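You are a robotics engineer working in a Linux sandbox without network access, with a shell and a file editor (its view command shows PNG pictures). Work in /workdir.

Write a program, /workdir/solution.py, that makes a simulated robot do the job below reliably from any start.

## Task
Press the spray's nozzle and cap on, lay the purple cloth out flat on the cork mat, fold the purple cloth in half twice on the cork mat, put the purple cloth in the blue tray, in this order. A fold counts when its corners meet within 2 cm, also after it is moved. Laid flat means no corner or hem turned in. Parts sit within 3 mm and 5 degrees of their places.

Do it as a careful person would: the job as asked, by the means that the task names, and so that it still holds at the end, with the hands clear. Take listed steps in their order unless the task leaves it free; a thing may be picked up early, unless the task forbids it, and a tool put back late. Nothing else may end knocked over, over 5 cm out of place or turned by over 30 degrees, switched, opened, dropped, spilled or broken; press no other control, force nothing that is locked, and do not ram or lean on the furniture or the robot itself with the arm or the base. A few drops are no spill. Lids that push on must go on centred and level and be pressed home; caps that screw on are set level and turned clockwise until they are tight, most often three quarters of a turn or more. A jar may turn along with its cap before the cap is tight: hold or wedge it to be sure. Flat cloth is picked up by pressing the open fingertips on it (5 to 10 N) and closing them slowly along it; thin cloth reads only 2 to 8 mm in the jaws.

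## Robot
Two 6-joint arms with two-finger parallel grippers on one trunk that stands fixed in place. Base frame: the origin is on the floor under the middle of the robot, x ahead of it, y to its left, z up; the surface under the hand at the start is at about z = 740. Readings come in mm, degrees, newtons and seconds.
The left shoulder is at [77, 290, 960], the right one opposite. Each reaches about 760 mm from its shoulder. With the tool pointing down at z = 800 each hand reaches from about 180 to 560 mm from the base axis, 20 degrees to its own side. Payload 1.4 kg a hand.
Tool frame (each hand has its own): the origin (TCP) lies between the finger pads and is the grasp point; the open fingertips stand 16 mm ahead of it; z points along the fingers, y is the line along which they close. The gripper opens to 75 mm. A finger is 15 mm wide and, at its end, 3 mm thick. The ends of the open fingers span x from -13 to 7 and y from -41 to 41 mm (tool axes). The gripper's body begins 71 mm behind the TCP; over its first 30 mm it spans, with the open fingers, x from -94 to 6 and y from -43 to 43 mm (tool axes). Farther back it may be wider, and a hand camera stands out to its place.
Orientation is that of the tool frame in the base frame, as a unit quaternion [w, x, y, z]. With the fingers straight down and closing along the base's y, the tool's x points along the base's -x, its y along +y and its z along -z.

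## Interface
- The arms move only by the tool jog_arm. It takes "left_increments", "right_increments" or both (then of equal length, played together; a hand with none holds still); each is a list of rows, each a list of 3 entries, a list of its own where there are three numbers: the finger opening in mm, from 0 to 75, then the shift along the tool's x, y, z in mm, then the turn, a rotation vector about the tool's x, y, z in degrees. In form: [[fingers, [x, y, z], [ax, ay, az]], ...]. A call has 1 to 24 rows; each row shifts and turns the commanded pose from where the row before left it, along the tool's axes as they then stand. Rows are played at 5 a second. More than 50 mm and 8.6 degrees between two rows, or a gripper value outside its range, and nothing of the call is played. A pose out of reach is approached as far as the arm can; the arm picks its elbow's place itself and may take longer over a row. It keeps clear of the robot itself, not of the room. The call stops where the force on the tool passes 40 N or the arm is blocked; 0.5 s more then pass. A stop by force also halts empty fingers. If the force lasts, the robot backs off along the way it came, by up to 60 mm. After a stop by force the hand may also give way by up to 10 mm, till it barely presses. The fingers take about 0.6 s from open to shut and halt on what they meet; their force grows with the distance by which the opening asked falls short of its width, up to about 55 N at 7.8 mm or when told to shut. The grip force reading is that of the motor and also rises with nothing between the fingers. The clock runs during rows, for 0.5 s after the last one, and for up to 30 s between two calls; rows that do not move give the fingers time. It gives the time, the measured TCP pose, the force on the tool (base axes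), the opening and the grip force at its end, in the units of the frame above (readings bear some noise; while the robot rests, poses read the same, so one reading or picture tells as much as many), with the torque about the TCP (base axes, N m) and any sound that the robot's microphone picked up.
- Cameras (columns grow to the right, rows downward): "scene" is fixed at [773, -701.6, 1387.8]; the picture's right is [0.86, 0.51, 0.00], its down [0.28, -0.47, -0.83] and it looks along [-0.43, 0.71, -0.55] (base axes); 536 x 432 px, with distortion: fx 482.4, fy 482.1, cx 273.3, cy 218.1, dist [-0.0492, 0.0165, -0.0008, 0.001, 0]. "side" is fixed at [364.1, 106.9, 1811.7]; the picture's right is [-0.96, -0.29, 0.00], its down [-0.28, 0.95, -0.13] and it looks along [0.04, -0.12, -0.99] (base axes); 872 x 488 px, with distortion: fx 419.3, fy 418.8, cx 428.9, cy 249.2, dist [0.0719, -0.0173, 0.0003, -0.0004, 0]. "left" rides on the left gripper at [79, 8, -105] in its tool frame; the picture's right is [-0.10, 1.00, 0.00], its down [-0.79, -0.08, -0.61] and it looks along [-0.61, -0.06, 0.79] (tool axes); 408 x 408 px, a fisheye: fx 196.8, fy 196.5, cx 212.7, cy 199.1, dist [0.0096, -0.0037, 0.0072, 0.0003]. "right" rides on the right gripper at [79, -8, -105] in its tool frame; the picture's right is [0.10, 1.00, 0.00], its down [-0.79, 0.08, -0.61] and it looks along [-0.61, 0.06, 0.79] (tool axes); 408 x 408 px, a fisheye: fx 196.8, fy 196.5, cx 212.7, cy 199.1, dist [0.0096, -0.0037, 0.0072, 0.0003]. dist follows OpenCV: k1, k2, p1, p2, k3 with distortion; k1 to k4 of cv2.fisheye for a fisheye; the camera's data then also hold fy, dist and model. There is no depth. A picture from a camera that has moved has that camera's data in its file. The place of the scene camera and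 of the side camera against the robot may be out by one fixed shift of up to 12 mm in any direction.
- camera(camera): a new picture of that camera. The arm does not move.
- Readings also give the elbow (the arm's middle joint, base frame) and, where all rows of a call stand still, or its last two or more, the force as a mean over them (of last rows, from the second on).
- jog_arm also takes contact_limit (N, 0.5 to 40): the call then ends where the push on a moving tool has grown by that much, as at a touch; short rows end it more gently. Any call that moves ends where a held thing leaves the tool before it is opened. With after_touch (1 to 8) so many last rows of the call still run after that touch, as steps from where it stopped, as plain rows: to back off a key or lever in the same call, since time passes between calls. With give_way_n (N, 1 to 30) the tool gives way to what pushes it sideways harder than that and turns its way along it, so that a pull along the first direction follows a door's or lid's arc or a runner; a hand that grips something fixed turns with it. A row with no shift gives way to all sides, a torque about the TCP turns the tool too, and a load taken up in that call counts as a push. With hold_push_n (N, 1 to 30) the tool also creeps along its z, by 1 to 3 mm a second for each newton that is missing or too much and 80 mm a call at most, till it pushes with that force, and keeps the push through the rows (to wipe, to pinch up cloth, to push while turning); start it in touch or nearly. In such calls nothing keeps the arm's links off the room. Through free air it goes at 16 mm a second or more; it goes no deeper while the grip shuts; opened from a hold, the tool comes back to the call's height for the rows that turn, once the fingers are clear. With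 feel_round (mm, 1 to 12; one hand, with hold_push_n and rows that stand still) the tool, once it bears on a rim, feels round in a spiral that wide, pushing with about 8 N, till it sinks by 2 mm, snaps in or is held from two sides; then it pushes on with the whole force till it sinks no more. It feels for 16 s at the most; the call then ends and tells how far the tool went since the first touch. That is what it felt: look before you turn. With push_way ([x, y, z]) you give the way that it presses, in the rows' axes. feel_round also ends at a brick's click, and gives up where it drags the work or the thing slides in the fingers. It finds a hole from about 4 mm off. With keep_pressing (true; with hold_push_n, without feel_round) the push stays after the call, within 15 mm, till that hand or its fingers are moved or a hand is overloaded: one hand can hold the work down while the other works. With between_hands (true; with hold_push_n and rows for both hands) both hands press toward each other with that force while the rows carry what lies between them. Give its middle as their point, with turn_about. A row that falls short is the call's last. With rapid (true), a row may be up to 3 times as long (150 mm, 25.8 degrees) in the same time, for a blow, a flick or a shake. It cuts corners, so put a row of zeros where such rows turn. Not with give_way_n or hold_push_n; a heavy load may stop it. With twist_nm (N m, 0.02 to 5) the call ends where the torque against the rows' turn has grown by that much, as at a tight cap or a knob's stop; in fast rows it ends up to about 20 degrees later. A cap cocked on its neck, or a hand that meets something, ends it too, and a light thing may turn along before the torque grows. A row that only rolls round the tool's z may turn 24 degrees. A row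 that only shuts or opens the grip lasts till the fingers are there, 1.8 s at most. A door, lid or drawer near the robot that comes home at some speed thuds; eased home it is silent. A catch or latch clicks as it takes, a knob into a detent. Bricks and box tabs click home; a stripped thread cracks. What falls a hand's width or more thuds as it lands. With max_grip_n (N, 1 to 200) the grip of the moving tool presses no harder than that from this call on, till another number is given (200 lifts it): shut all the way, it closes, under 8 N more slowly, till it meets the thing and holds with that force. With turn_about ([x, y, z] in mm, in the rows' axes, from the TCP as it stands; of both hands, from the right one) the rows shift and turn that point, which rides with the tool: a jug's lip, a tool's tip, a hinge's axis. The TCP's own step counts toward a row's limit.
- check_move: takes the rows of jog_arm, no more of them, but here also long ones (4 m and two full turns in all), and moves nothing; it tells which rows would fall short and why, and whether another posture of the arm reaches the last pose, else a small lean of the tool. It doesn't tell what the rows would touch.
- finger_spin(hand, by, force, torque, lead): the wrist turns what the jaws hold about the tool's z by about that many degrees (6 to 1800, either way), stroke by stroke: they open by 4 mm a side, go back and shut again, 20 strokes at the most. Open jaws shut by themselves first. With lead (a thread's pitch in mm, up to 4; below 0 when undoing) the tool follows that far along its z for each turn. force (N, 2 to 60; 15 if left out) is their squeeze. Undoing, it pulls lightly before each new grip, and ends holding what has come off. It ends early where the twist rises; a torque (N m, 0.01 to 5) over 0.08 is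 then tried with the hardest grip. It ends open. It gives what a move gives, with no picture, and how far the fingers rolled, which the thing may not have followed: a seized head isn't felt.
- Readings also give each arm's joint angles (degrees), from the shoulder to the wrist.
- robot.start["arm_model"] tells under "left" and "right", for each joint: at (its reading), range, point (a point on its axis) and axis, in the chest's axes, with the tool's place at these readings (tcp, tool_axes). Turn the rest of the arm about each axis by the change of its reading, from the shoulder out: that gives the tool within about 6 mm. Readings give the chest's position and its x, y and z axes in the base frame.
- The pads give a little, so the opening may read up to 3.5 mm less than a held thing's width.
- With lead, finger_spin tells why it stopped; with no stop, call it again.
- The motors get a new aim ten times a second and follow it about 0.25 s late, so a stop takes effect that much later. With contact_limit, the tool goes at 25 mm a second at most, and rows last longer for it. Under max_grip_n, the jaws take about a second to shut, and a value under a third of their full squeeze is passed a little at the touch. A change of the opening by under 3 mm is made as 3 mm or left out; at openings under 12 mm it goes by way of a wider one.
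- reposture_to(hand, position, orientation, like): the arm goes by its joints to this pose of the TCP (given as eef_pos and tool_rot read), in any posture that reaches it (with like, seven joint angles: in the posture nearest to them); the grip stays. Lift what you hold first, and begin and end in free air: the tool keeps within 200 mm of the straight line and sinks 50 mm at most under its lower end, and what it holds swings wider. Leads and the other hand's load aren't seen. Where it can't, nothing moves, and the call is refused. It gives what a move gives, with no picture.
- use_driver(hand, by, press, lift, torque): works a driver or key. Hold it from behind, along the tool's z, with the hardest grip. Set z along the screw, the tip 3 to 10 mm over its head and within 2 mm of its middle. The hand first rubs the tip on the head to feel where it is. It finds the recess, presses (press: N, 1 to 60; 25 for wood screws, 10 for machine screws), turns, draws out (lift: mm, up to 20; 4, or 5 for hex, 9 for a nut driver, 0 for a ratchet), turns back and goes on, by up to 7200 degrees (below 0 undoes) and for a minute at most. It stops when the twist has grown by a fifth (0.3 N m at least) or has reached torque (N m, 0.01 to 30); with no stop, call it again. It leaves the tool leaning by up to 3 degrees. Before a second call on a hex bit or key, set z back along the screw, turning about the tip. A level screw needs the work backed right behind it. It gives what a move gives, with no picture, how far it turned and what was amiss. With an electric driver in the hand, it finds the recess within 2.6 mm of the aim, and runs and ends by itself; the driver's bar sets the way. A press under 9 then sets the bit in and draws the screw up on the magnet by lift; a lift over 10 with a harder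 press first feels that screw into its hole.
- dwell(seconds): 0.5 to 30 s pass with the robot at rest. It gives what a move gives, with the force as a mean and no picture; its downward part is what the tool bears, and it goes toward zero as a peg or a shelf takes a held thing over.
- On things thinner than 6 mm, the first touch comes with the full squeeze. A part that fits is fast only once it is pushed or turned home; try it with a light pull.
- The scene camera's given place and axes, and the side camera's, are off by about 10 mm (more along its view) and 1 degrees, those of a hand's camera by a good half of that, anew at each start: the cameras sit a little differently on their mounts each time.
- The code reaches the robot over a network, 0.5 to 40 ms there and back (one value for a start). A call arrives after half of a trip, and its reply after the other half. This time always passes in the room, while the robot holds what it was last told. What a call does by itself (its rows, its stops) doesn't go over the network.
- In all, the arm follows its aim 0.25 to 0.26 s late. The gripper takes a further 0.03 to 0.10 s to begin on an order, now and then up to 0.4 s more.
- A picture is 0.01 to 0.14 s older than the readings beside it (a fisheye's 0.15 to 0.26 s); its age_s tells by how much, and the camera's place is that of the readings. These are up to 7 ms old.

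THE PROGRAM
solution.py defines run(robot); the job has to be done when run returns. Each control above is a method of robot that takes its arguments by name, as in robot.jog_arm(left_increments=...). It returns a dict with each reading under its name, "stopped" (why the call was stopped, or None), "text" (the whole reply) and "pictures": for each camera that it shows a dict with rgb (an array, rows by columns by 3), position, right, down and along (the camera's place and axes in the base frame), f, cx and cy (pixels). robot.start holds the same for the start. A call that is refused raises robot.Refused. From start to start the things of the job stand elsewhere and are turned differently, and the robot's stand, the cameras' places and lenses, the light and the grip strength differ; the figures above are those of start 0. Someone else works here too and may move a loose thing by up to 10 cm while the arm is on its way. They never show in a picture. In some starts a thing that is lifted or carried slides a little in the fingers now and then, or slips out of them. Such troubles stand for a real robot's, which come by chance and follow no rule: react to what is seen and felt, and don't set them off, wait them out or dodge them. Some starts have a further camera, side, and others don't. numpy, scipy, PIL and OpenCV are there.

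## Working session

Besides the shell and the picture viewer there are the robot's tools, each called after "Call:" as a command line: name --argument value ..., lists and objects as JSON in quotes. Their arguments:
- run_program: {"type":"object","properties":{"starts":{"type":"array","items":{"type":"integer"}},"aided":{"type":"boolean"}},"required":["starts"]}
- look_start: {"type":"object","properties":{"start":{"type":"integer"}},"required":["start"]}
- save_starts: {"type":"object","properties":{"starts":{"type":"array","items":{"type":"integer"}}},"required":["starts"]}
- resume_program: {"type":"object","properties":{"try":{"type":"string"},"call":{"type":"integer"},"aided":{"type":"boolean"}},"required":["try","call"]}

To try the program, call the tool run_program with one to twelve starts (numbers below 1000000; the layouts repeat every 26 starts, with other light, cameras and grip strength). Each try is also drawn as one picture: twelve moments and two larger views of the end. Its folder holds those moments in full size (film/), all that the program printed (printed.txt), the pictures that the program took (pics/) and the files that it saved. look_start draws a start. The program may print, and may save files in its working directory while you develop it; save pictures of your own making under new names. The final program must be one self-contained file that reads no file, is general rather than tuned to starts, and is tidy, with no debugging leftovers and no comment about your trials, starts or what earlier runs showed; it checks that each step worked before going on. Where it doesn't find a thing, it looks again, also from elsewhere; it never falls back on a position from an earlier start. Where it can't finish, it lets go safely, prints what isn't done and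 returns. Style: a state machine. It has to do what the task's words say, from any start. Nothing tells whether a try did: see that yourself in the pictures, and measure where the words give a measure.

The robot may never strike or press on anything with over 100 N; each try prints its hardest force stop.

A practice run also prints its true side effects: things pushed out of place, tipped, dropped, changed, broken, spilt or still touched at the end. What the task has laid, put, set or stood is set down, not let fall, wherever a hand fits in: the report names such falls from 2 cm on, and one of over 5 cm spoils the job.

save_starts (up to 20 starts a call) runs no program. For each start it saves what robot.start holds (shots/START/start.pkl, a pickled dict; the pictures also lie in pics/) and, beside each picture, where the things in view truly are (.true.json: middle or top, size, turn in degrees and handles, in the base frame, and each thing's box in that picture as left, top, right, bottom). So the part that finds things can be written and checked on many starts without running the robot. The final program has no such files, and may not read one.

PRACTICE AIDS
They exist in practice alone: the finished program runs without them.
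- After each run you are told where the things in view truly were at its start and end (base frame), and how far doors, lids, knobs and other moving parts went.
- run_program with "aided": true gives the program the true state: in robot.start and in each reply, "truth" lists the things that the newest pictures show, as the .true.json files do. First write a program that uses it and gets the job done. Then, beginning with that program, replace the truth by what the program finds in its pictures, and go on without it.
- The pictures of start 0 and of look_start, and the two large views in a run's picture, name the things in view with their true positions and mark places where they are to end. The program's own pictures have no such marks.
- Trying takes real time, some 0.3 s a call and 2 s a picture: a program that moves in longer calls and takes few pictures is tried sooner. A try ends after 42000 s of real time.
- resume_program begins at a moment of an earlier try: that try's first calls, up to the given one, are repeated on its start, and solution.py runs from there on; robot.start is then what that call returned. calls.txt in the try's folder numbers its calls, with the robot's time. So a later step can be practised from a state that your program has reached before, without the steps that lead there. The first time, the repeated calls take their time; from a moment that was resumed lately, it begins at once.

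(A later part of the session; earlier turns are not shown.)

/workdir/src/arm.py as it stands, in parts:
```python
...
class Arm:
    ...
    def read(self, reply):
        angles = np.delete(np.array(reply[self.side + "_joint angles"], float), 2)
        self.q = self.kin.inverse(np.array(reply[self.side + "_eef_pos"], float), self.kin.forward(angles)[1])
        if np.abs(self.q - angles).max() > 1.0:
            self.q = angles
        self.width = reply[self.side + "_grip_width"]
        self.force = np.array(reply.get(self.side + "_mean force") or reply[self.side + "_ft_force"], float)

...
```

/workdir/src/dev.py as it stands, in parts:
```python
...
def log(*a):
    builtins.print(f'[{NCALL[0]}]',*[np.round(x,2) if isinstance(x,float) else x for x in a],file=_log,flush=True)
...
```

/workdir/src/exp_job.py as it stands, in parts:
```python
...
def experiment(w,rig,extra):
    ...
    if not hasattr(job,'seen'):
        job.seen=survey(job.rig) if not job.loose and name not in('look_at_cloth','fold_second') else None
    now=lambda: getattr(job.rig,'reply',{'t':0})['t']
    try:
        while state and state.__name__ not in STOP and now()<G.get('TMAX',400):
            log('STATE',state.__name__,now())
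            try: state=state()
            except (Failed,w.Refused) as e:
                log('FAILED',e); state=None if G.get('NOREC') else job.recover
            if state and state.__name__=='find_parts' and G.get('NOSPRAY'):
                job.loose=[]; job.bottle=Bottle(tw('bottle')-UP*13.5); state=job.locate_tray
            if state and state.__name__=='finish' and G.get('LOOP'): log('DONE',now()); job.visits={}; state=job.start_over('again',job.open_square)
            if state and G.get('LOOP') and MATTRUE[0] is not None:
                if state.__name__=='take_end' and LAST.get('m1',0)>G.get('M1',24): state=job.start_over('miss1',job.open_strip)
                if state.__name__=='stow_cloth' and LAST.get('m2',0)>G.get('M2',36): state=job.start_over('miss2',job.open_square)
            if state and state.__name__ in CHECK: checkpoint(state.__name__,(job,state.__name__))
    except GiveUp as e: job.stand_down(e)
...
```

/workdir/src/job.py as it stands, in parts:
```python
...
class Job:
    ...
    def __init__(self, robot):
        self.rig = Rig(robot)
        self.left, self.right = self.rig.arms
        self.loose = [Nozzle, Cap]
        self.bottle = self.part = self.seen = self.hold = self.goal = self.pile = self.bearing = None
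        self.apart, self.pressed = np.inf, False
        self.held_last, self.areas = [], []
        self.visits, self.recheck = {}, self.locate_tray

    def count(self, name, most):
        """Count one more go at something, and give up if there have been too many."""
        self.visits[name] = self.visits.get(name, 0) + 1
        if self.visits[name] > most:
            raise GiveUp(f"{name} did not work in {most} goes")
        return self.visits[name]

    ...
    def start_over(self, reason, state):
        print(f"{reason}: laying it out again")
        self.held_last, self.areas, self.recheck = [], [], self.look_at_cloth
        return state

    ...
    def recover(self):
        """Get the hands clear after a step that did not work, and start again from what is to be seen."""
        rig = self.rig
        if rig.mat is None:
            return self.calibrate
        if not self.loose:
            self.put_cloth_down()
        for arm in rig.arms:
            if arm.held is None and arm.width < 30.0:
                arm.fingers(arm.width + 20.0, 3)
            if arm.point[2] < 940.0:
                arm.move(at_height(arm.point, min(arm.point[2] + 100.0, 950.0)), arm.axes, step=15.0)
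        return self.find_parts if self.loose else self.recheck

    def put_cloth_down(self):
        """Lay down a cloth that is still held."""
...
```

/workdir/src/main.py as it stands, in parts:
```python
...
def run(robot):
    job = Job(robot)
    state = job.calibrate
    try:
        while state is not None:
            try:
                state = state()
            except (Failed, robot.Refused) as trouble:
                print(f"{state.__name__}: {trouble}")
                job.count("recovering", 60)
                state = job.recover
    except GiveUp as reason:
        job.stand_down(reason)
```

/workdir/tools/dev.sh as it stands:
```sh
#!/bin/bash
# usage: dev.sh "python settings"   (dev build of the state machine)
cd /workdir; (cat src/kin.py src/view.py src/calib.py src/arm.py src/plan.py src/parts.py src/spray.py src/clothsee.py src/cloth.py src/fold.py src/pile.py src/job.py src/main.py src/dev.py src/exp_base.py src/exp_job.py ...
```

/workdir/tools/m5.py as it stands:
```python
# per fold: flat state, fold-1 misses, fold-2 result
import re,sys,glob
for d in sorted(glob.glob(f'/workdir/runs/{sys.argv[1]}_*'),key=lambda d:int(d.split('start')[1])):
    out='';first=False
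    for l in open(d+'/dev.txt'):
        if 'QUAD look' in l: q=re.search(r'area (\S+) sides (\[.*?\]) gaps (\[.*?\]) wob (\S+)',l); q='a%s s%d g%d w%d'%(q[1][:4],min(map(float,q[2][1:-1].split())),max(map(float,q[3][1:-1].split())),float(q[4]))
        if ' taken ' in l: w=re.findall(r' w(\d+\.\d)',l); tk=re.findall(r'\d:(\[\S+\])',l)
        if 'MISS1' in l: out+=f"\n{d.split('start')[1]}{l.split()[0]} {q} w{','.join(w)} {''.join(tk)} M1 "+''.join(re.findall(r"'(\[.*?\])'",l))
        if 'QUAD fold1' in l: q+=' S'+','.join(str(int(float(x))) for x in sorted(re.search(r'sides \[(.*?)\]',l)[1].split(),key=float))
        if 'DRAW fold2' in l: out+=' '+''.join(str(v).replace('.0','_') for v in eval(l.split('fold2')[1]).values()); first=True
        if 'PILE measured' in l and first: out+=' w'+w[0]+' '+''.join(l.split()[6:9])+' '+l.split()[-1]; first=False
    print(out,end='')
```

```bash
cd /workdir && tools/py tools/hist.py 139 | cut -c1-260; python3 tools/m5.py 139 | cut -c1-200 | head -60
```

```text
0: !gers_did_not_get_the_cloth !e_is_now_the_measured_one) !gers_did_not_get_the_cloth |10sp 653s M1(31,21) [34,21] |7sp 1087s M1(25,26) [23,25] |4sp 1348s M1(24,17) [49,17] |2sp
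1: |4sp 285s M1(11,7) [32,8] 11/14>[10,13] TOW 10/13>[10,26] DONE |5sp 688s M1(20,18) [54,20] 24/27>[25,26] P 26/29>[24,26] TOW !s_near_the_cloth's_corners !s_near_the_cloth's_corners !s_near_the_cloth's_corners !s_near_the_cloth's_corners !s_near_the_cloth's_
2: |26sp 1395s M1(20,15) [17,25] |0sp
3: |3sp 214s M1(22,5) [28,11] !s_corners_are_out_of_reach |6sp 577s M1(4,10) |2sp 730s M1(6,20) [7,22] 33/34>None |2sp 944s M1(14,13) [18,16] 26/26>[20,38] P 25/26>[19,19] TOW 26/27>[20,20] DONE |2sp 1252s M1(22,10) [25,4] |2sp 1411s M1(48,26) [22,21] |1sp
5: |15sp 845s M1(13,18) !e_is_now_the_measured_one) |7sp 1294s M1(12,15) [23,15] 35/35>[31,31] P 35/35>[29,29] |2sp
6: |4sp 276s M1(22,15) [23,17] |4sp 534s M1(13,10) [28,30] 22/22>[36,36] |7sp 989s M1(19,54) [50,30] |2sp 1160s M1(9,13) [6,13] 14/15>[13,50] P 15/15>[13,50] !e_is_now_the_measured_one) |5sp
10: !e_is_now_the_measured_one) |14sp 820s M1(10,10) [12,6] 15/16>[15,20] P 15/15>[16,38] !_way_(it_left_the_fingers) |6sp 1318s M1(15,27) [17,31] |3sp
13: !e_is_now_the_measured_one) |6sp 424s M1(6,8) |3sp 622s M1(18,11) [29,17] 17/25>[21,28] P 15/21>[20,20] TOW 13/19>[14,15] DONE |9sp 1313s M1(23,19) |2sp 1473s |0sp
17: !e_is_now_the_measured_one) |8sp 479s M1(22,14) [22,12] |6sp 891s M1(16,7) [19,19] 20/23>[23,25] P 20/23>[30,30] |4sp 1205s M1(15,13) [28,1] 22/25>[22,33] P 23/23>[24,24] TOW 21/21>[23,32] |3sp
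18: |5sp 316s M1(12,9) [24,14] 15/18>[24,24] P 16/17>[23,23] TOW 14/14>[27,27] DONE |3sp 622s M1(15,8) [19,9] 19/22>[35,35] |4sp 929s M1(18,19) [15,20] 15/18>[34,34] |4sp 1236s M1(41,27) [26,29] |5sp
21: |8sp 488s M1(10,5) |4sp 746s M1(23,7) [16,21] |2sp 903s M1(16,24) [34,26] |1sp 1010s M1(23,9) [23,29] |3sp 1244s M1(7,21) [25,23] 55/55>[36,36] !e_is_now_the_measured_one) |4sp
23: |4sp 284s M1(10,12) [8,10] 14/23>[37,37] |3sp 533s M1(9,24) [11,23] |5sp 880s M1(12,12) [8,24] 19/20>[32,32] P 20/20>[32,32] !e_is_now_the_measured_one) |6sp 1339s M1(4,9) [25,18] 14/16>[16,16] TOW 23/23>[21,26] DONE |1sp

0[436] a0.96 s288 g8 w6 S149,158,279,300 w1.9,1.7 [0,-12,11][-1,-3,0] M1 [-27,16,-6][-11,-14,-12]
0[690] a0.97 s288 g18 w13 S143,151,293,300 w1.9,1.5 [-13,-18,12][-1,-13,14] M1 [12,13,-18][-25,-8,1]
0[845] a0.98 s291 g10 w7 S134,135,293,299 w1.9,1.9 [-1,-3,0][-1,-1,3] M1 [-17,14,11][12,-10,-7]
1[228] a0.97 s285 g5 w10 S144,146,294,295 w2.2,1.1 [-1,-7,7][6,-16,3] M1 [-6,6,-8][6,5,0] 20_18_n w2.7 [-11,-1,10][-8,-7,10][-6,-5,0] 14
1[484] a0.96 s289 g9 w8 S139,150,290,297 w2.2,1.9 [-1,-14,-4][-1,-6,1] M1 [20,5,0][17,-8,-2] 22_14_n w2.4 [0,13,-5][-17,-4,8][-15,9,3] 27
2[883] a0.92 s273 g9 w7 S129,140,296,297 w3.2,2.3 [0,0,2][5,-13,-12] M1 [12,16,-1][15,-1,-2] 20_14_n
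3[185] a0.96 s282 g6 w5 S140,148,295,297 w2.5,1.7 [-2,1,9][0,-3,6] M1 [-11,19,-3][5,3,-1]
3[403] a0.98 s292 g10 w9 S145,145,288,302 w1.7,1.7 [-1,-17,10][-1,-8,19] M1 [-3,0,3][8,6,-1]
3[497] a0.94 s284 g6 w6 S145,146,290,298 w1.7,2.0 [-1,-9,11][-1,-11,1] M1 [5,3,-3][10,-5,-17] 22_14_n w2.2 [-7,6,28][-3,-25,20][-1,8,11] 34
3[664] a0.98 s289 g10 w7 S148,149,292,299 w2.0,2.0 [8,-17,6][-1,-1,10] M1 [13,7,2][8,-5,9] 20_14_w w2.2 [11,14,-5][-6,7,-3][-12,1,-3] 26
3[869] a0.98 s291 g12 w8 S146,147,293,295 w1.7,1.7 [-2,-2,3][-1,-13,13] M1 [8,19,-10][-7,1,-8]
3[968] a0.96 s286 g13 w9 S132,133,288,293 w1.7,2.0 [-1,-2,18][0,-18,11] M1 [11,40,-25][-3,-6,-26]
5[568] a0.98 s292 g18 w13 S140,151,298,299 w1.9,1.9 [-1,-15,11][-1,10,8] M1 [11,0,-7][10,-15,-2]
5[848] a0.97 s290 g11 w10 S146,149,294,301 w1.9,1.9 [-1,-4,7][-2,-17,10] M1 [-9,-6,-6][13,0,-8] 22_18_n w2.6 [-21,28,-4][-14,2,2][-9,-2,4] 35
6[218] a0.98 s287 g11 w8 S144,151,298,299 w1.8,1.6 [-2,-5,-1][-1,-12,12] M1 [15,12,-12][5,2,-14]
6[376] a0.96 s287 g13 w11 S143,150,290,301 w7.3,1.8 [-2,-7,9][10,-13,5] M1 [-4,9,-9][10,4,2] 20_14_n w2.9 [5,13,0][-14,15,0][-9,-5,-2] 22
6[667] a0.98 s293 g11 w8 S132,134,294,296 w2.3,1.6 [-1,-8,6][0,6,14] M1 [15,4,-11][51,-10,-15]
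6[763] a0.99 s294 g10 w7 S149,149,295,299 w1.6,1.8 [-1,-8,11][0,-8,9] M1 [5,3,-8][11,4,-6] 22_14_n w2.3 [0,12,7][3,9,0][-7,-1,6] 15
10[531] a0.94 s276 g16 w15 S147,150,296,299 w1.8,1.8 [0,6,15][-1,-15,13] M1 [10,2,2][1,-4,-10] 20_14_w w2.9 [11,9,8][8,-6,3][2,4,4] 16
10[839] a0.97 s287 g13 w9 S143,149,299,300 w1.6,2.1 [-1,-2,0][-2,-15,-3] M1 [8,13,-4][24,3,-12]
13[292] a0.99 s291 g5 w8 S148,150,289,298 w1.4,2.0 [-1,-13,5][-2,-14,1] M1 [1,6,1][-4,-3,-7]
13[414] a0.98 s291 g9 w7 S144,151,293,297 w1.7,2.0 [-2,-5,-2][-1,-6,15] M1 [11,6,-14][-3,1,-11] 20_18_n w2.6 [3,16,19][5,8,0][1,-1,2] 25
13[833] a0.96 s288 g11 w8 S146,149,291,300 w1.7,2.0 [-1,-2,5][0,-5,1] M1 [12,18,-10][-7,-10,-15]
17[317] a0.94 s280 g9 w7 S144,144,292,299 w1.4,1.8 [-1,-7,8][-1,-1,-1] M1 [-17,15,0][4,-8,-11]
17[558] a0.95 s282 g12 w9 S142,149,293,299 w2.0,2.5 [0,-2,2][-2,-18,8] M1 [3,16,-3][-2,6,-4] 22_18_n w2.3 [-7,-18,14][-6,-12,9][5,-2,2] 23
17[767] a0.99 s291 g12 w9 S148,149,291,301 w1.1,1.6 [-2,-7,9][-1,-17,12] M1 [10,11,-3][-7,-1,-12] 22_14_n w2.2 [12,19,11][3,11,8][5,2,9] 25
18[235] a0.95 s281 g8 w5 S142,154,283,300 w1.6,7.7 [-2,1,12][-3,-9,11] M1 [7,6,-9][-1,-1,-9] 20_14_w w2.4 [7,14,9][4,0,4][2,-1,4] 18
18[444] a0.99 s292 g9 w6 S145,150,293,298 w1.9,2.0 [-2,-7,-1][-1,-5,1] M1 [8,10,-9][4,1,-7] 22_18_w w3.0 [0,4,18][-14,-9,7][-3,3,4] 22
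18[647] a0.97 s290 g11 w8 S149,150,291,299 w1.9,7.5 [-2,-7,0][-4,-8,11] M1 [6,12,-13][-10,-5,-16] 22_14_w w2.5 [11,-1,15][2,3,0][12,9,9] 18
18[849] a0.96 s289 g10 w7 S133,134,288,301 w1.8,1.9 [0,1,0][-1,-18,9] M1 [23,35,0][-15,-12,-19]
21[333] a0.98 s288 g8 w9 S146,147,292,297 w2.0,2.0 [-3,-14,-3][0,-5,7] M1 [3,1,-10][2,-5,1]
21[488] a0.96 s281 g8 w7 S146,151,294,301 w2.0,1.6 [-2,-5,-1][-1,-13,1] M1 [14,14,-12][7,-1,0]
21[586] a0.97 s288 g11 w8 S145,150,294,297 w1.6,2.0 [-1,-13,-2][-1,-4,-1] M1 [9,4,13][21,-10,-9]
21[652] a0.95 s281 g7 w12 S146,148,291,300 w2.0,2.0 [-2,-5,-1][-1,-8,-1] M1 [14,13,-13][2,9,2]
21[804] a0.97 s281 g12 w8 S146,146,296,298 w1.6,1.6 [-2,-13,9][-1,2,10] M1 [3,-7,2][17,-9,-9] 20_14_w w2.3 [12,54,-1][7,18,9][-5,8,8] 55
23[230] a0.98 s289 g5 w4 S145,150,296,296 w2.0,1.8 [-2,-5,0][-1,-4,20] M1 [5,5,-8][4,3,-11] 22_14_n w2.4 [4,14,19][4,9,6][1,0,10] 23
23[386] a0.97 s286 g6 w4 S136,151,286,296 w2.2,1.8 [-1,-21,6][-1,-3,10] M1 [9,4,-1][-22,-10,0]
23[608] a0.98 s292 g9 w10 S144,151,292,298 w1.8,1.8 [-1,-5,2][-1,-4,-2] M1 [3,1,-12][7,-4,-10] 22_14_w w2.4 [2,14,13][-6,-4,8][1,13,9] 20
23[880] a0.97 s283 g13 w9 S145,149,295,300 w1.3,1.5 [-1,-3,7][-1,-2,12] M1 [-1,4,0][1,-1,-9] 22_18_w w2.4 [4,14,7][1,2,11][3,6,1] 16
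```

```bash
cd /workdir && python3 - <<'E'
import re
p='src/job.py'; s=open(p).read()
s=s.replace("self.visits, self.recheck = {}, self.locate_tray","self.visits, self.failed, self.recheck = {}, [], self.locate_tray")
s=s.replace("""        return self.find_parts if self.loose else self.recheck

    def put_cloth_down""","""        if rig.tray and self.failed[-3:] == [self.recheck] * 3:
            self.failed = []
            return self.start_over("the cloth cannot be checked", self.fetch_cloth)
        return self.find_parts if self.loose else self.recheck

    def put_cloth_down""")
open(p,'w').write(s)
p='src/main.py'; s=open(p).read()
s=s.replace("""                job.count("recovering", 60)
""","""                job.count("recovering", 150)
                job.failed.append(state)
""")
open(p,'w').write(s)
p='src/exp_job.py'; s=open(p).read()
s=s.replace("log('FAILED',e); state=None","log('FAILED',e); job.failed.append(state); state=None")
open(p,'w').write(s)
E
grep -n "self.tray" src/arm.py src/plan.py | head; cat src/clothsee.py | sed -n 60,130p; cat /tmp/t2.py | head -30
```

```text
src/arm.py:153:        self.mat = self.tray = None
    def stretch(self, first, last):
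        return self.points[np.arange(first, last) % len(self.points)]


class Corner:
    """A convex corner of the outline: its point, its inner angle and the direction into the cloth."""

    def __init__(self, outline, index):
        self.index = index
        self.point = outline.points[index]
        back, ahead = outline.stretch(index - 40, index - 8)[::-1], outline.stretch(index + 8, index + 40)
        self.sides = [unit(side[16:].mean(0) - side[:16].mean(0)) for side in (back, ahead)]
        self.angle = np.degrees(np.arccos(np.clip(self.sides[0] @ self.sides[1], -1.0, 1.0)))
        self.inward = unit(unit(back.mean(0) - self.point) + unit(ahead.mean(0) - self.point))


class Quad:
    """Four straight lines fitted to an outline. The corners run anticlockwise."""

    def __init__(self, outline):
        points = outline.points
        box = np.pad(cv2.boxPoints(cv2.minAreaRect(points[:, :2].astype(np.float32))), [(0, 0), (0, 1)], constant_values=MAT_Z)
        corners = box[np.argsort(heading(box - box.mean(0)))].astype(float)
        for _ in range(4):
            ways = np.roll(corners, -1, 0) - corners
            share = ((points[:, None] - corners) * ways).sum(-1) / norm(ways) ** 2
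            off = np.cross(points[:, None] - corners, unit(ways))[..., 2]
            lines = []
            for k in range(4):
                near = (np.abs(off).argmin(1) == k) & (np.abs(share[:, k] - 0.5) < 0.42)
                slope, shift = np.polyfit(share[near, k], off[near, k], 1) if near.sum() > 20 else (0.0, 0.0)
                out = np.cross(unit(ways[k]), UP)
                lines.append((corners[k] + shift * out, ways[k] + slope * out))
            corners = np.array([p + u * np.cross(q - p, v)[2] / np.cross(u, v)[2] for (p, u), (q, v) in zip(lines[-1:] + lines, lines)])
        self.corners, self.centre = corners, corners.mean(0)
        self.ways = np.roll(corners, -1, 0) - corners
        self.sides = norm(self.ways)
        self.gaps = norm(points[:, None] - corners).min(0)
        self.wobble = np.abs(off).min(1).max()


class Tray:
    """The blue tray: a square with a low rim."""

    HALF, FLOOR, RIM = 108.0, 744.0, 770.0

    def __init__(self, centre, yaw):
        self.centre, self.axes = at_height(centre, self.FLOOR), rot(2, yaw)

    @classmethod
    def find(cls, views, mat):
        """The tray, if the views together show all of it."""
        plan = TopMap(mat.centre - [250.0, 100.0, 0.0], mat.centre + [480.0, 620.0, 0.0])
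        mask = np.zeros(plan.xy.shape[:2], bool)
        for view in views:
            red, green, blue = np.moveaxis(view.image / (view.image.sum(-1, keepdims=True) + 0.1), -1, 0)
            shown = ((green - red > 0.05) & (blue - green > 0.06)).astype(np.float32)
            mask |= (plan.of(view, shown, cls.FLOOR) > 0.5) & (plan.of(view, shown, cls.RIM) > 0.5)
        patches = blobs(mask, 5000)
        if not patches:
            return None
        centre, sides, yaw = cv2.minAreaRect(plan.xy[patches[0]].astype(np.float32))
        log('   tray', np.array(centre) - mat.centre[:2], np.array(sides), yaw)
        return cls(centre, (yaw + 45.0) % 90.0 - 45.0) if np.abs(np.array(sides) - 2.0 * cls.HALF).max() < 22.0 else None

    def local(self, points):
        return ((points - self.centre) @ self.axes)[..., :2]

    def beside(self, points):
        """How far points lie from the rim, seen from above."""
        return np.abs(np.abs(self.local(points)).max(-1) - self.HALF)
import sys
sys.argv=['x','1','check_second','quarter']
src=open('/workdir/tools/force.py').read(); exec(src[:src.index('for n in map')])
for n in (2,0,6,18,3,13,1,10):
    f,job=make(n,[[0,0]]*4); rig=job.rig; m=rig.mat.centre; print('=====',n,m)
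    f.poly=rect(vec(max(m[0]-18,PAR['far'])-74-m[0],work_place(rig)[1]-m[1]-73,0),73,73,0)
    job.rig.tray=Tray(m+[195,330,0],0.); job.seen=survey(rig); job.pressed=False
    step(job.check_second); step(job.press_corners)
    f.poly=rect(vec(180,320,0),73,73,22); job.bearing=-112.; step(job.check_tray)
```

```bash
cd /workdir && cat src/cloth.py
```

```text
# ---------------------------------------------------------------- handling the cloth

SHUT = 1.2


def outline_in(views, plan, z=MAT_Z + 2.0):
    """The outline of the largest patch of cloth that views show, or None."""
    round_brush = cv2.getStructuringElement(cv2.MORPH_ELLIPSE, (9, 9))
    patches = blobs(cv2.morphologyEx(cloth_map(views, plan, z).astype(np.uint8), cv2.MORPH_CLOSE, round_brush), 4000)
    return Outline(patches[0], plan, views) if patches else None


def survey(rig, aside=0.0):
    """The cloth's outline, seen from above by both hands' cameras, which follow it if it lies off the mat's middle."""
    centre = rig.mat.centre
    plan = TopMap(centre - [260.0, 400.0, 0.0], centre + [340.0, 520.0, 0.0])
    for otherwise in (150.0, -70.0, 0.0):
        poses = {arm: (vec(min(centre[0] - 90.0, 410.0), centre[1] + arm.kin.sign * 150.0 + aside, 1010.0),
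                       tool_axes(aside / 6.0 - arm.kin.sign * 25.0, 22.0)) for arm in rig.arms}
        glide(rig, poses, {arm: [OPEN] for arm in rig.arms})
        found = outline_in([arm.look() for arm in rig.arms], plan)
        better = otherwise if found is None else np.clip(found.centre[1] - centre[1], -70.0, 150.0)
        if found is not None and abs(better - aside) < 120.0:
            return found
        aside = better
    raise Failed("the cloth is not to be seen")


def pinch_postures(spots):
    """Postures for the hands at spots, and their cost. A spot is a point for the fingertips and a direction for the jaws."""
    costs = {arm: 0.3 * np.abs(wrap(2.0 * (YAWS + 90.0 - heading(jaws)))) / 2.0 + 0.15 * np.abs(wrap(YAWS - outward(arm, tip)))
             + 0.7 * np.abs(TILTS - 10.0) + np.maximum(TILTS - 30.0, 0.0) + 1000.0 * (arm.rig.tray.beside(tip) < 30.0)
             for arm, (tip, jaws) in spots.items()}
    return best_postures({arm: spot[0] for arm, spot in spots.items()}, dict.fromkeys(spots, POSTURES), costs, (0.0, 70.0))


def hover(rig, seen, tips, postures):
    """Bring the hands over spots of the cloth and check that it still lies as it was seen. Returns the hands' views."""
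    goals = {arm: tip_pose(tips[arm] + UP * 115.0, postures[arm]) if arm in tips else home(arm)
             for arm in rig.arms if arm not in holding(rig)}
    glide(rig, goals)
    rig.play({arm: path(arm.aimed, tip_pose(tips[arm] + UP * 70.0, postures[arm])) for arm in tips})
    views = {}
    for arm, tip in tips.items():
        if norm(tip_of(arm.pose) - tip - UP * 70.0) > 25.0:
            raise Failed(f"the {arm.side} hand did not get over the cloth")
        view = views[arm] = arm.look()
        view.origin, view.axes = arm.model.camera(arm.q)
        near = (norm(seen.plan.xy - tip[:2]) < 70.0) & (ndimage.distance_transform_edt(seen.mask) > 8.0)
        missing = np.mean(seen.plan.of(view, bare(view.image), MAT_Z + 2.0)[near] > 0.5)
        log('   hover', arm.side, yt(postures[arm]), round(float(missing), 2))
        if missing > 0.15:
            raise Failed("the cloth is not where it was seen")
    return views


def slip_row(stopped):
    """The row in which a call ended because cloth slid off a pad, or 0. While the jaws close, that does no harm."""
    match = re.search(r"row (\d+).*left the tool", stopped or "")
    return int(match[1]) if match else 0


def stroke(rig, shifts, openings, push):
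    """Hand by hand, press the fingertips down and move the fingers from one opening to another while the hand shifts."""
    for arm, shift in shifts.items():
        shares = np.r_[np.zeros(9), np.linspace(0.0, 1.0, 8), 1.0]
        while len(shares) > 1:
            point, axes = arm.aimed
            poses = [(point + shift * (share - shares[0]), axes) if share > last else None for last, share in zip(shares, shares[1:])]
            stopped = arm.play(poses, np.interp(shares[1:], (0.0, 1.0), openings),
                               hold_push_n=push, push_way=(arm.axes.T @ -UP).tolist(), max_grip_n=200.0)
            shares = shares[slip_row(stopped) or len(shares):]


def lower(rig, tips, postures, opening, height=12.0, rounds=1):
    """Bring the open fingertips to a height over spots, placed so that they land on them under a push."""
    goals = {arm: tip_pose(tips[arm] - 7.0 * at_height(postures[arm][:, 2], 0.0) + UP * height, postures[arm]) for arm in tips}
    rig.play({arm: path(arm.aimed, goals[arm], 15.0) + [None] for arm in tips}, dict.fromkeys(tips, [opening]))
    for _ in range(rounds):
        settle(rig, goals)


def pinch(rig, tips, postures, opening, shifts=None):
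    """Pinch the cloth up at spots. A hand that gets nothing tries once more, pressing harder."""
    lower(rig, tips, postures, opening)
    stroke(rig, shifts or dict.fromkeys(tips, np.zeros(3)), (opening, SHUT), 7.0)
    log('   pinch', [(arm.side[0], (tip_of(arm.pose) - tips[arm]).round(1).tolist(), arm.width, arm.force[2]) for arm in tips])
    for arm in set(tips) - set(holding(rig)):
        rise(rig, [arm], UP * 12.0)
        lower(rig, {arm: at_height(tip_of(arm.pose), MAT_Z)}, postures, opening)
        stroke(rig, {arm: np.zeros(3)}, (opening, SHUT), 10.0)
        log('   repinch', arm.side, arm.width)
    check_grip(rig, list(tips), opening)


def check_grip(rig, arms, opening):
    if set(holding(rig)) != set(arms):
        release(rig, arms, opening)
        raise Failed("the fingers did not get the cloth")


def settle(rig, goals):
    """Work off what the soft joints have left of a move."""
    fixes = {arm: (arm.aimed[0] + 0.85 * (point - arm.point), from_rotvec(0.7 * to_rotvec(axes @ arm.axes.T)) @ arm.aimed[1])
             for arm, (point, axes) in goals.items()}
    rig.play({arm: [fix, None] for arm, fix in fixes.items()})


def rise(rig, arms, by=UP * 70.0):
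    rig.play({arm: path(arm.pose, (arm.point + by, arm.axes), 12.0) for arm in arms})


def release(rig, arms, opening=40.0):
    rig.play(dict.fromkeys(arms, [None] * 4), dict.fromkeys(arms, np.linspace(SHUT, opening, 5)[1:]))
    rise(rig, arms)


def holding(rig):
    return [arm for arm in rig.arms if arm.grip == SHUT and 0.9 < arm.width < 14.0]


def waypoints(stages, step=60.0):
    """Points at most a step apart on the straight ways between stages, without the first."""
    points = []
    for a, b in zip(stages, stages[1:]):
        count = int(np.ceil(max(np.abs(b - a).max(), 1.0) / step))
        points += [a + (b - a) * k / count for k in range(1, count + 1)]
    return points


def carry(rig, ways, wishes, step=22.0):
    """Lead the cloth along ways, and check that it stays in the hands."""
    poses, cost = plan_carry({arm: arm.aimed for arm in ways}, ways, wishes, step)
    if cost > 1000.0:
        raise Failed("the hands cannot follow the way that the cloth has to go")
    stopped = rig.play(poses)
    if stopped or set(holding(rig)) != set(ways):
        raise Failed(f"the cloth was not carried all the way ({stopped or 'it left the fingers'})")


def work_place(rig):
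    """Where the flat cloth's middle is to lie: all on the mat, as handy as may be, and with room between it and the bottle."""
    x, y, _ = rig.posts["bottle"][0]
    beside = min(abs(x - strip_edge(rig) + 14.0), abs(x - rig.mat.centre[0] + 110.0))
    least = y + 128.0 + np.sqrt(max(145.0 ** 2 - beside ** 2, 95.0 ** 2))
    return rig.mat.centre + np.clip(vec(450.0, max(least, 2.0), MAT_Z) - rig.mat.centre, [-16.0, 0.0, 0.0], [16.0, 25.0, 0.0])


def strip_edge(rig):
    """How far ahead the once folded cloth's loose edges are to lie."""
    return max(rig.mat.centre[0] - 30.0, 430.0)


def drape(rig, arm):
    """Let the cloth hang from one hand and draw it across the mat, so that its lowest corner trails."""
    tip, side = tip_of(arm.aimed), arm.kin.sign
    middle = vec(min(rig.mat.centre[0], 470.0), *rig.mat.centre[1:])
    aside = 290.0 if arm is rig.left else min(rig.posts["bottle"][0][1] + 170.0 - middle[1], -60.0)
    way = waypoints([tip, at_height(tip, max(tip[2], MAT_Z + 120.0)), middle + vec(0.0, aside, 340.0),
                     middle + vec(0.0, side * -50.0, 40.0), middle + vec(0.0, side * -130.0, 16.0)])
    carry(rig, {arm: way}, {arm: [tool_axes(side * -45.0, 15.0)] * len(way)}, 26.0)
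    release(rig, [arm])


def fetch(rig, seen, corners, depth=24.0):
    """Take the first of some corners that a hand reaches well, and drape the cloth from it."""
    options = []
    for rank, corner in enumerate(corners):
        tip = corner.point + unit(corner.inward + unit(seen.centre - corner.point)) * depth
        for arm in rig.arms:
            postures, cost = pinch_postures({arm: (tip, np.cross(UP, corner.inward))})
            options.append((cost + 40.0 * rank + 60.0 * (arm is rig.right), arm, tip, postures))
    cost, arm, tip, postures = min(options, key=lambda option: option[0])
    if cost > 1000.0:
        raise Failed("the cloth is out of reach")
    hover(rig, seen, {arm: tip}, postures)
    pinch(rig, {arm: tip}, postures, 52.0)
    drape(rig, arm)


class Span:
    """Both hands holding the cloth. A stage is the middle between them, their line's turn from the y axis and their distance."""

    def __init__(self, rig):
        self.rig = rig
        self.first = self.stage()
        self.axes = {arm: rot(2, -self.first[3]) @ arm.axes for arm in rig.arms}

    def stage(self):
        left, right = (tip_of(arm.aimed) for arm in self.rig.arms)
        return np.r_[(left + right) / 2.0, wrap(heading(left - right) - 90.0), norm((left - right)[:2])]

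    def go(self, stages, step=22.0, lean=0.0):
        """Go through stages, leaning the hands about their line by the end."""
        scale = vec(1.0, 1.0, 1.0, 3.0, 1.0)
        way = [stage / scale for stage in waypoints([stage * scale for stage in [self.stage()] + stages])]
        leans = np.linspace(0.0, lean, len(way) + 1)[1:]
        ways = {arm: [w[:3] + arm.kin.sign * w[4] / 2.0 * along(90.0 + w[3]) for w in way] for arm in self.axes}
        wishes = {arm: [rot(2, w[3]) @ rot(1, -more) @ axes for w, more in zip(way, leans)] for arm, axes in self.axes.items()}
        carry(self.rig, ways, wishes, step)

    def tension(self):
        left, right = self.rig.arms
        return float((right.force - left.force) @ unit(left.point - right.point)) / 2.0

    def stretch(self, most):
        """Draw the hands apart till the cloth is taut. Returns their distance."""
        stage, slack = self.stage(), None
        for _ in range(20):
            if stage[4] > most:
                break
            step = 4.0 if slack is not None and self.tension() > slack + 1.0 else 8.0
            out = along(90.0 + stage[3]) * step / 2.0
            self.rig.play({arm: [(arm.aimed[0] + arm.kin.sign * out, arm.aimed[1]), None, None] for arm in self.axes}, exact=True)
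            if len(holding(self.rig)) < 2:
                raise Failed("the cloth left the fingers")
            stage = self.stage()
            slack = min(self.tension(), 1.5) if slack is None else slack
            if self.tension() > slack + 2.5:
                break
        log('   tension', round(self.tension(), 1), round(norm(tip_of(self.rig.left.pose) - tip_of(self.rig.right.pose))), round(stage[4]))
        return stage[4] + PAR['ease']


def hem_cost(seen, first, second):
    """How little the outline from one corner to another looks like a whole hem with clean corners."""
    chord = second.point - first.point
    stretch = seen.stretch(first.index, first.index + (second.index - first.index) % len(seen.points))
    bend = np.abs(np.cross(stretch - first.point, unit(chord))[:, 2]).max()
    length = 0.5 * max(SIDE - 6.0 - norm(chord), 0.0) + 1.5 * max(norm(chord) - SIDE - 6.0, 0.0)
    return length + 0.6 * bend + sum(0.3 * max(90.0 - c.angle, 0.0) + 0.6 * max(c.angle - 92.0, 0.0) for c in (first, second))


def grip_spot(corner, depth):
    return corner.point + corner.inward * depth, np.cross(UP, corner.inward)


def edge_holds(rig, ends, turn, toward):
    """Holds at two corners: on the edge between them if the cloth is to be laid toward the robot, else on the edges beside it."""
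    holds = {}
    for arm, corner in zip(rig.arms, ends):
        side, other = sorted(corner.sides, key=lambda side: side @ along(turn + 90.0) * arm.kin.sign, reverse=not toward)
        inset = 14.0 + PAR['depth0'] * np.tan(np.radians(np.clip(90.0 - corner.angle, 0.0, 35.0)))
        holds[arm] = Hold(corner.point, unit(other - (other @ side) * side), side, PAR['depth0'], inset, turn)
    return holds


def choose_grips(rig, seen, corners, last, depth, by_edges, across):
    """The two corners to spread the cloth from, other than those held last: spots, postures and, if edges can be raked, holds.

    With across, a side edge is preferred, so that the cloth hangs the other way than before."""
    pairs = [(hem_cost(seen, a, b) + PAR['again'] * all(any(norm((c.point - p)[:2]) < 65.0 for p in last) for c in (a, b)), a, b)
             for a in corners for b in corners if norm(a.point - b.point) > 150.0]
    options = []
    for unlike, *pair in sorted(pairs, key=lambda pair: pair[0])[:5]:
        for ends in (pair, pair[::-1]):
            turn = wrap(heading(ends[0].point - ends[1].point) - 90.0)
            if abs(turn) > 115.0:
                continue
            toward = (seen.centre - ends[0].point) @ along(turn) > 0.0
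            spots = {arm: grip_spot(corner, depth) for arm, corner in zip(rig.arms, ends)}
            ways = [({arm: spot[0] for arm, spot in spots.items()}, *pinch_postures(spots), None)]
            if by_edges:
                holds = edge_holds(rig, ends, turn, toward)
                ways.append((*rake_postures(holds), holds))
            for tips, postures, cost, holds in ways:
                if cost < 1000.0:
                    pinched = (12.0 + 25.0 * (seen.area > 0.8)) * by_edges + 6.0 * toward
                    options.append((unlike + 0.06 * cost + (0.1 - 0.9 * across) * abs(turn) + pinched * (holds is None), unlike, tips, postures, holds))
    return min(options, key=lambda option: option[0])[1:] if options else None


def spread(rig, seen):
    """Hang the cloth taut between both hands and lay it on the mat, the held edge leading.

    Returns the way along x that it was laid, and whether the jaws could be levelled at the end."""
    def stage(x, z):
        return vec(x, place[1], MAT_Z + z, 0.0, width)

    span, place = Span(rig), work_place(rig)
    first = span.first
    way = -np.sign((seen.centre - first[:3]) @ along(first[3]))
    end = max(place[0] + 112.0, 572.0) if way > 0.0 else place[0] - 112.0
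    start = np.clip(end - way * 390.0, 240.0, 710.0)
    width = first[4]
    span.go([first + vec(0.0, 0.0, 110.0, 0.0, 0.0), stage(np.clip(first[0], 380.0, 500.0), 320.0)], 30.0)
    width = span.stretch(330.0)
    span.go([stage(start, 315.0)], 30.0)
    spy('hang')
    level = max(abs(end - start) - 275.0, 71.0)
    span.go([stage(start + way * 70.0, 240.0), stage(start + way * level, 240.0)] + [stage(end - way * back, z) for back, z in PAR['prof']])
    tips = {arm: tip_of(arm.aimed) for arm in rig.arms}
    costs = {arm: angle_between(POSTURES, span.axes[arm]) + angle_between(POSTURES, arm.axes)
             + strain(arm, *tip_pose(tip, halfway(POSTURES, arm.axes)), spare=-5.0) for arm, tip in tips.items()}
    postures, cost = best_postures(tips, dict.fromkeys(tips, POSTURES), costs)
    log('   laid', way, first[3], first[4], width, [(yt(span.axes[a]), ytl(a.axes), yt(postures[a])) for a in tips], round(cost))
    if cost < 1000.0:
        rig.play({arm: path(arm.aimed, tip_pose(tip, postures[arm])) for arm, tip in tips.items()})
    spy('laid')
    return way, cost < 1000.0


def spread_by_edges(rig, seen, holds):
    """Spread the cloth from two raked corners. Returns where they end."""
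    take(rig, seen, holds)
    signs = {arm: -np.sign(arm.axes[:, 1] @ hold.way) for arm, hold in holds.items()}
    spread(rig, seen)
    ends = [tip_of(arm.pose) for arm in holds]
    let_fall(rig, {arm: unit(at_height(arm.axes[:, 1], 0.0)) * sign for arm, sign in signs.items()}, *PAR['fall0'])
    return ends


def spread_by_pinches(rig, seen, tips, postures, opening):
    """Spread the cloth from two pinched corners, and smooth the pinches out. Returns where they end."""
    def gathered(axes, line):
        return 0.5 * opening * abs(axes[:, 1] @ line) * line

    hover(rig, seen, tips, postures)
    line = unit(tips[rig.left] - tips[rig.right])
    pinch(rig, tips, postures, opening, {arm: -arm.kin.sign * gathered(postures[arm], line) - UP for arm in tips})
    way, level = spread(rig, seen)
    if not level:
        release(rig, rig.arms)
        return []
    stroke(rig, {arm: arm.kin.sign * gathered(arm.axes, along(90.0)) + way * gathered(arm.axes, along(0.0)) for arm in tips}, (SHUT, opening), 4.0)
    ends = [tip_of(arm.pose) for arm in tips]
    rise(rig, rig.arms)
    return ends
```

```bash
cd /workdir && python3 - <<'E'
p='src/job.py'; s=open(p).read()
s=s.replace("""            self.failed = []
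            return self.start_over("the cloth cannot be checked", self.fetch_cloth)
""","""            self.failed, self.recheck = [], self.look_at_cloth
""")
open(p,'w').write(s)
E
tools/dev.sh "LOOP=1;TMAX=2000;M1=99;M2=99;PAR.update(close1=False,meet=21.);DRAW=dict(spread=dict(ease=[-3.,-9.]))" && timeout 300 tools/py /tmp/t5.py 2>&1 | tail -8 | cut -c1-200; tail -3 solution.py | cut -c1-200; grep -n "def _draw" -A8 solution.py | cut -c1-200; rm -rf /tmp/var_*; df -h /workdir | tail -1; du -sh runs
```

```text
>> spread_cloth -> look_at_cloth cpu 6.1
===== 10 [538. -20. 743.]
DRAW spread {'ease': -3.0}
   tips ['[395,-132]', '[655,-124]'] False
   pinch [('l', [18.0, 5.1, 2.0], 2.5, np.float64(0.0)), ('r', [-12.4, -2.5, 2.0], 2.5, np.float64(0.0))]
   tension 0.0 334 334
   laid -1.0 90.3 230.4 331.4 [((179, 40), (-118, 27, 5), (-119, 30)), ((-60, 40), (-60, 40, 0), (-59, 40))] 69
>> spread_cloth -> look_at_cloth cpu 6.0
PAR.update(out1=(-2.,3.),back1=-2.,back2=-2.,depth2=21.,inset2=16.,arc2=swing(.97,.98,.98),nearly=22.,meet=19.3,n7=2,short=162.,long=14.)
STOP=();CHECK=()
LOOP=1;TMAX=2000;M1=99;M2=99;PAR.update(close1=False,meet=21.);DRAW=dict(spread=dict(ease=[-3.,-9.]))
/dev/vda        252G  9.6G   72G  12% /
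7.6G	runs
```

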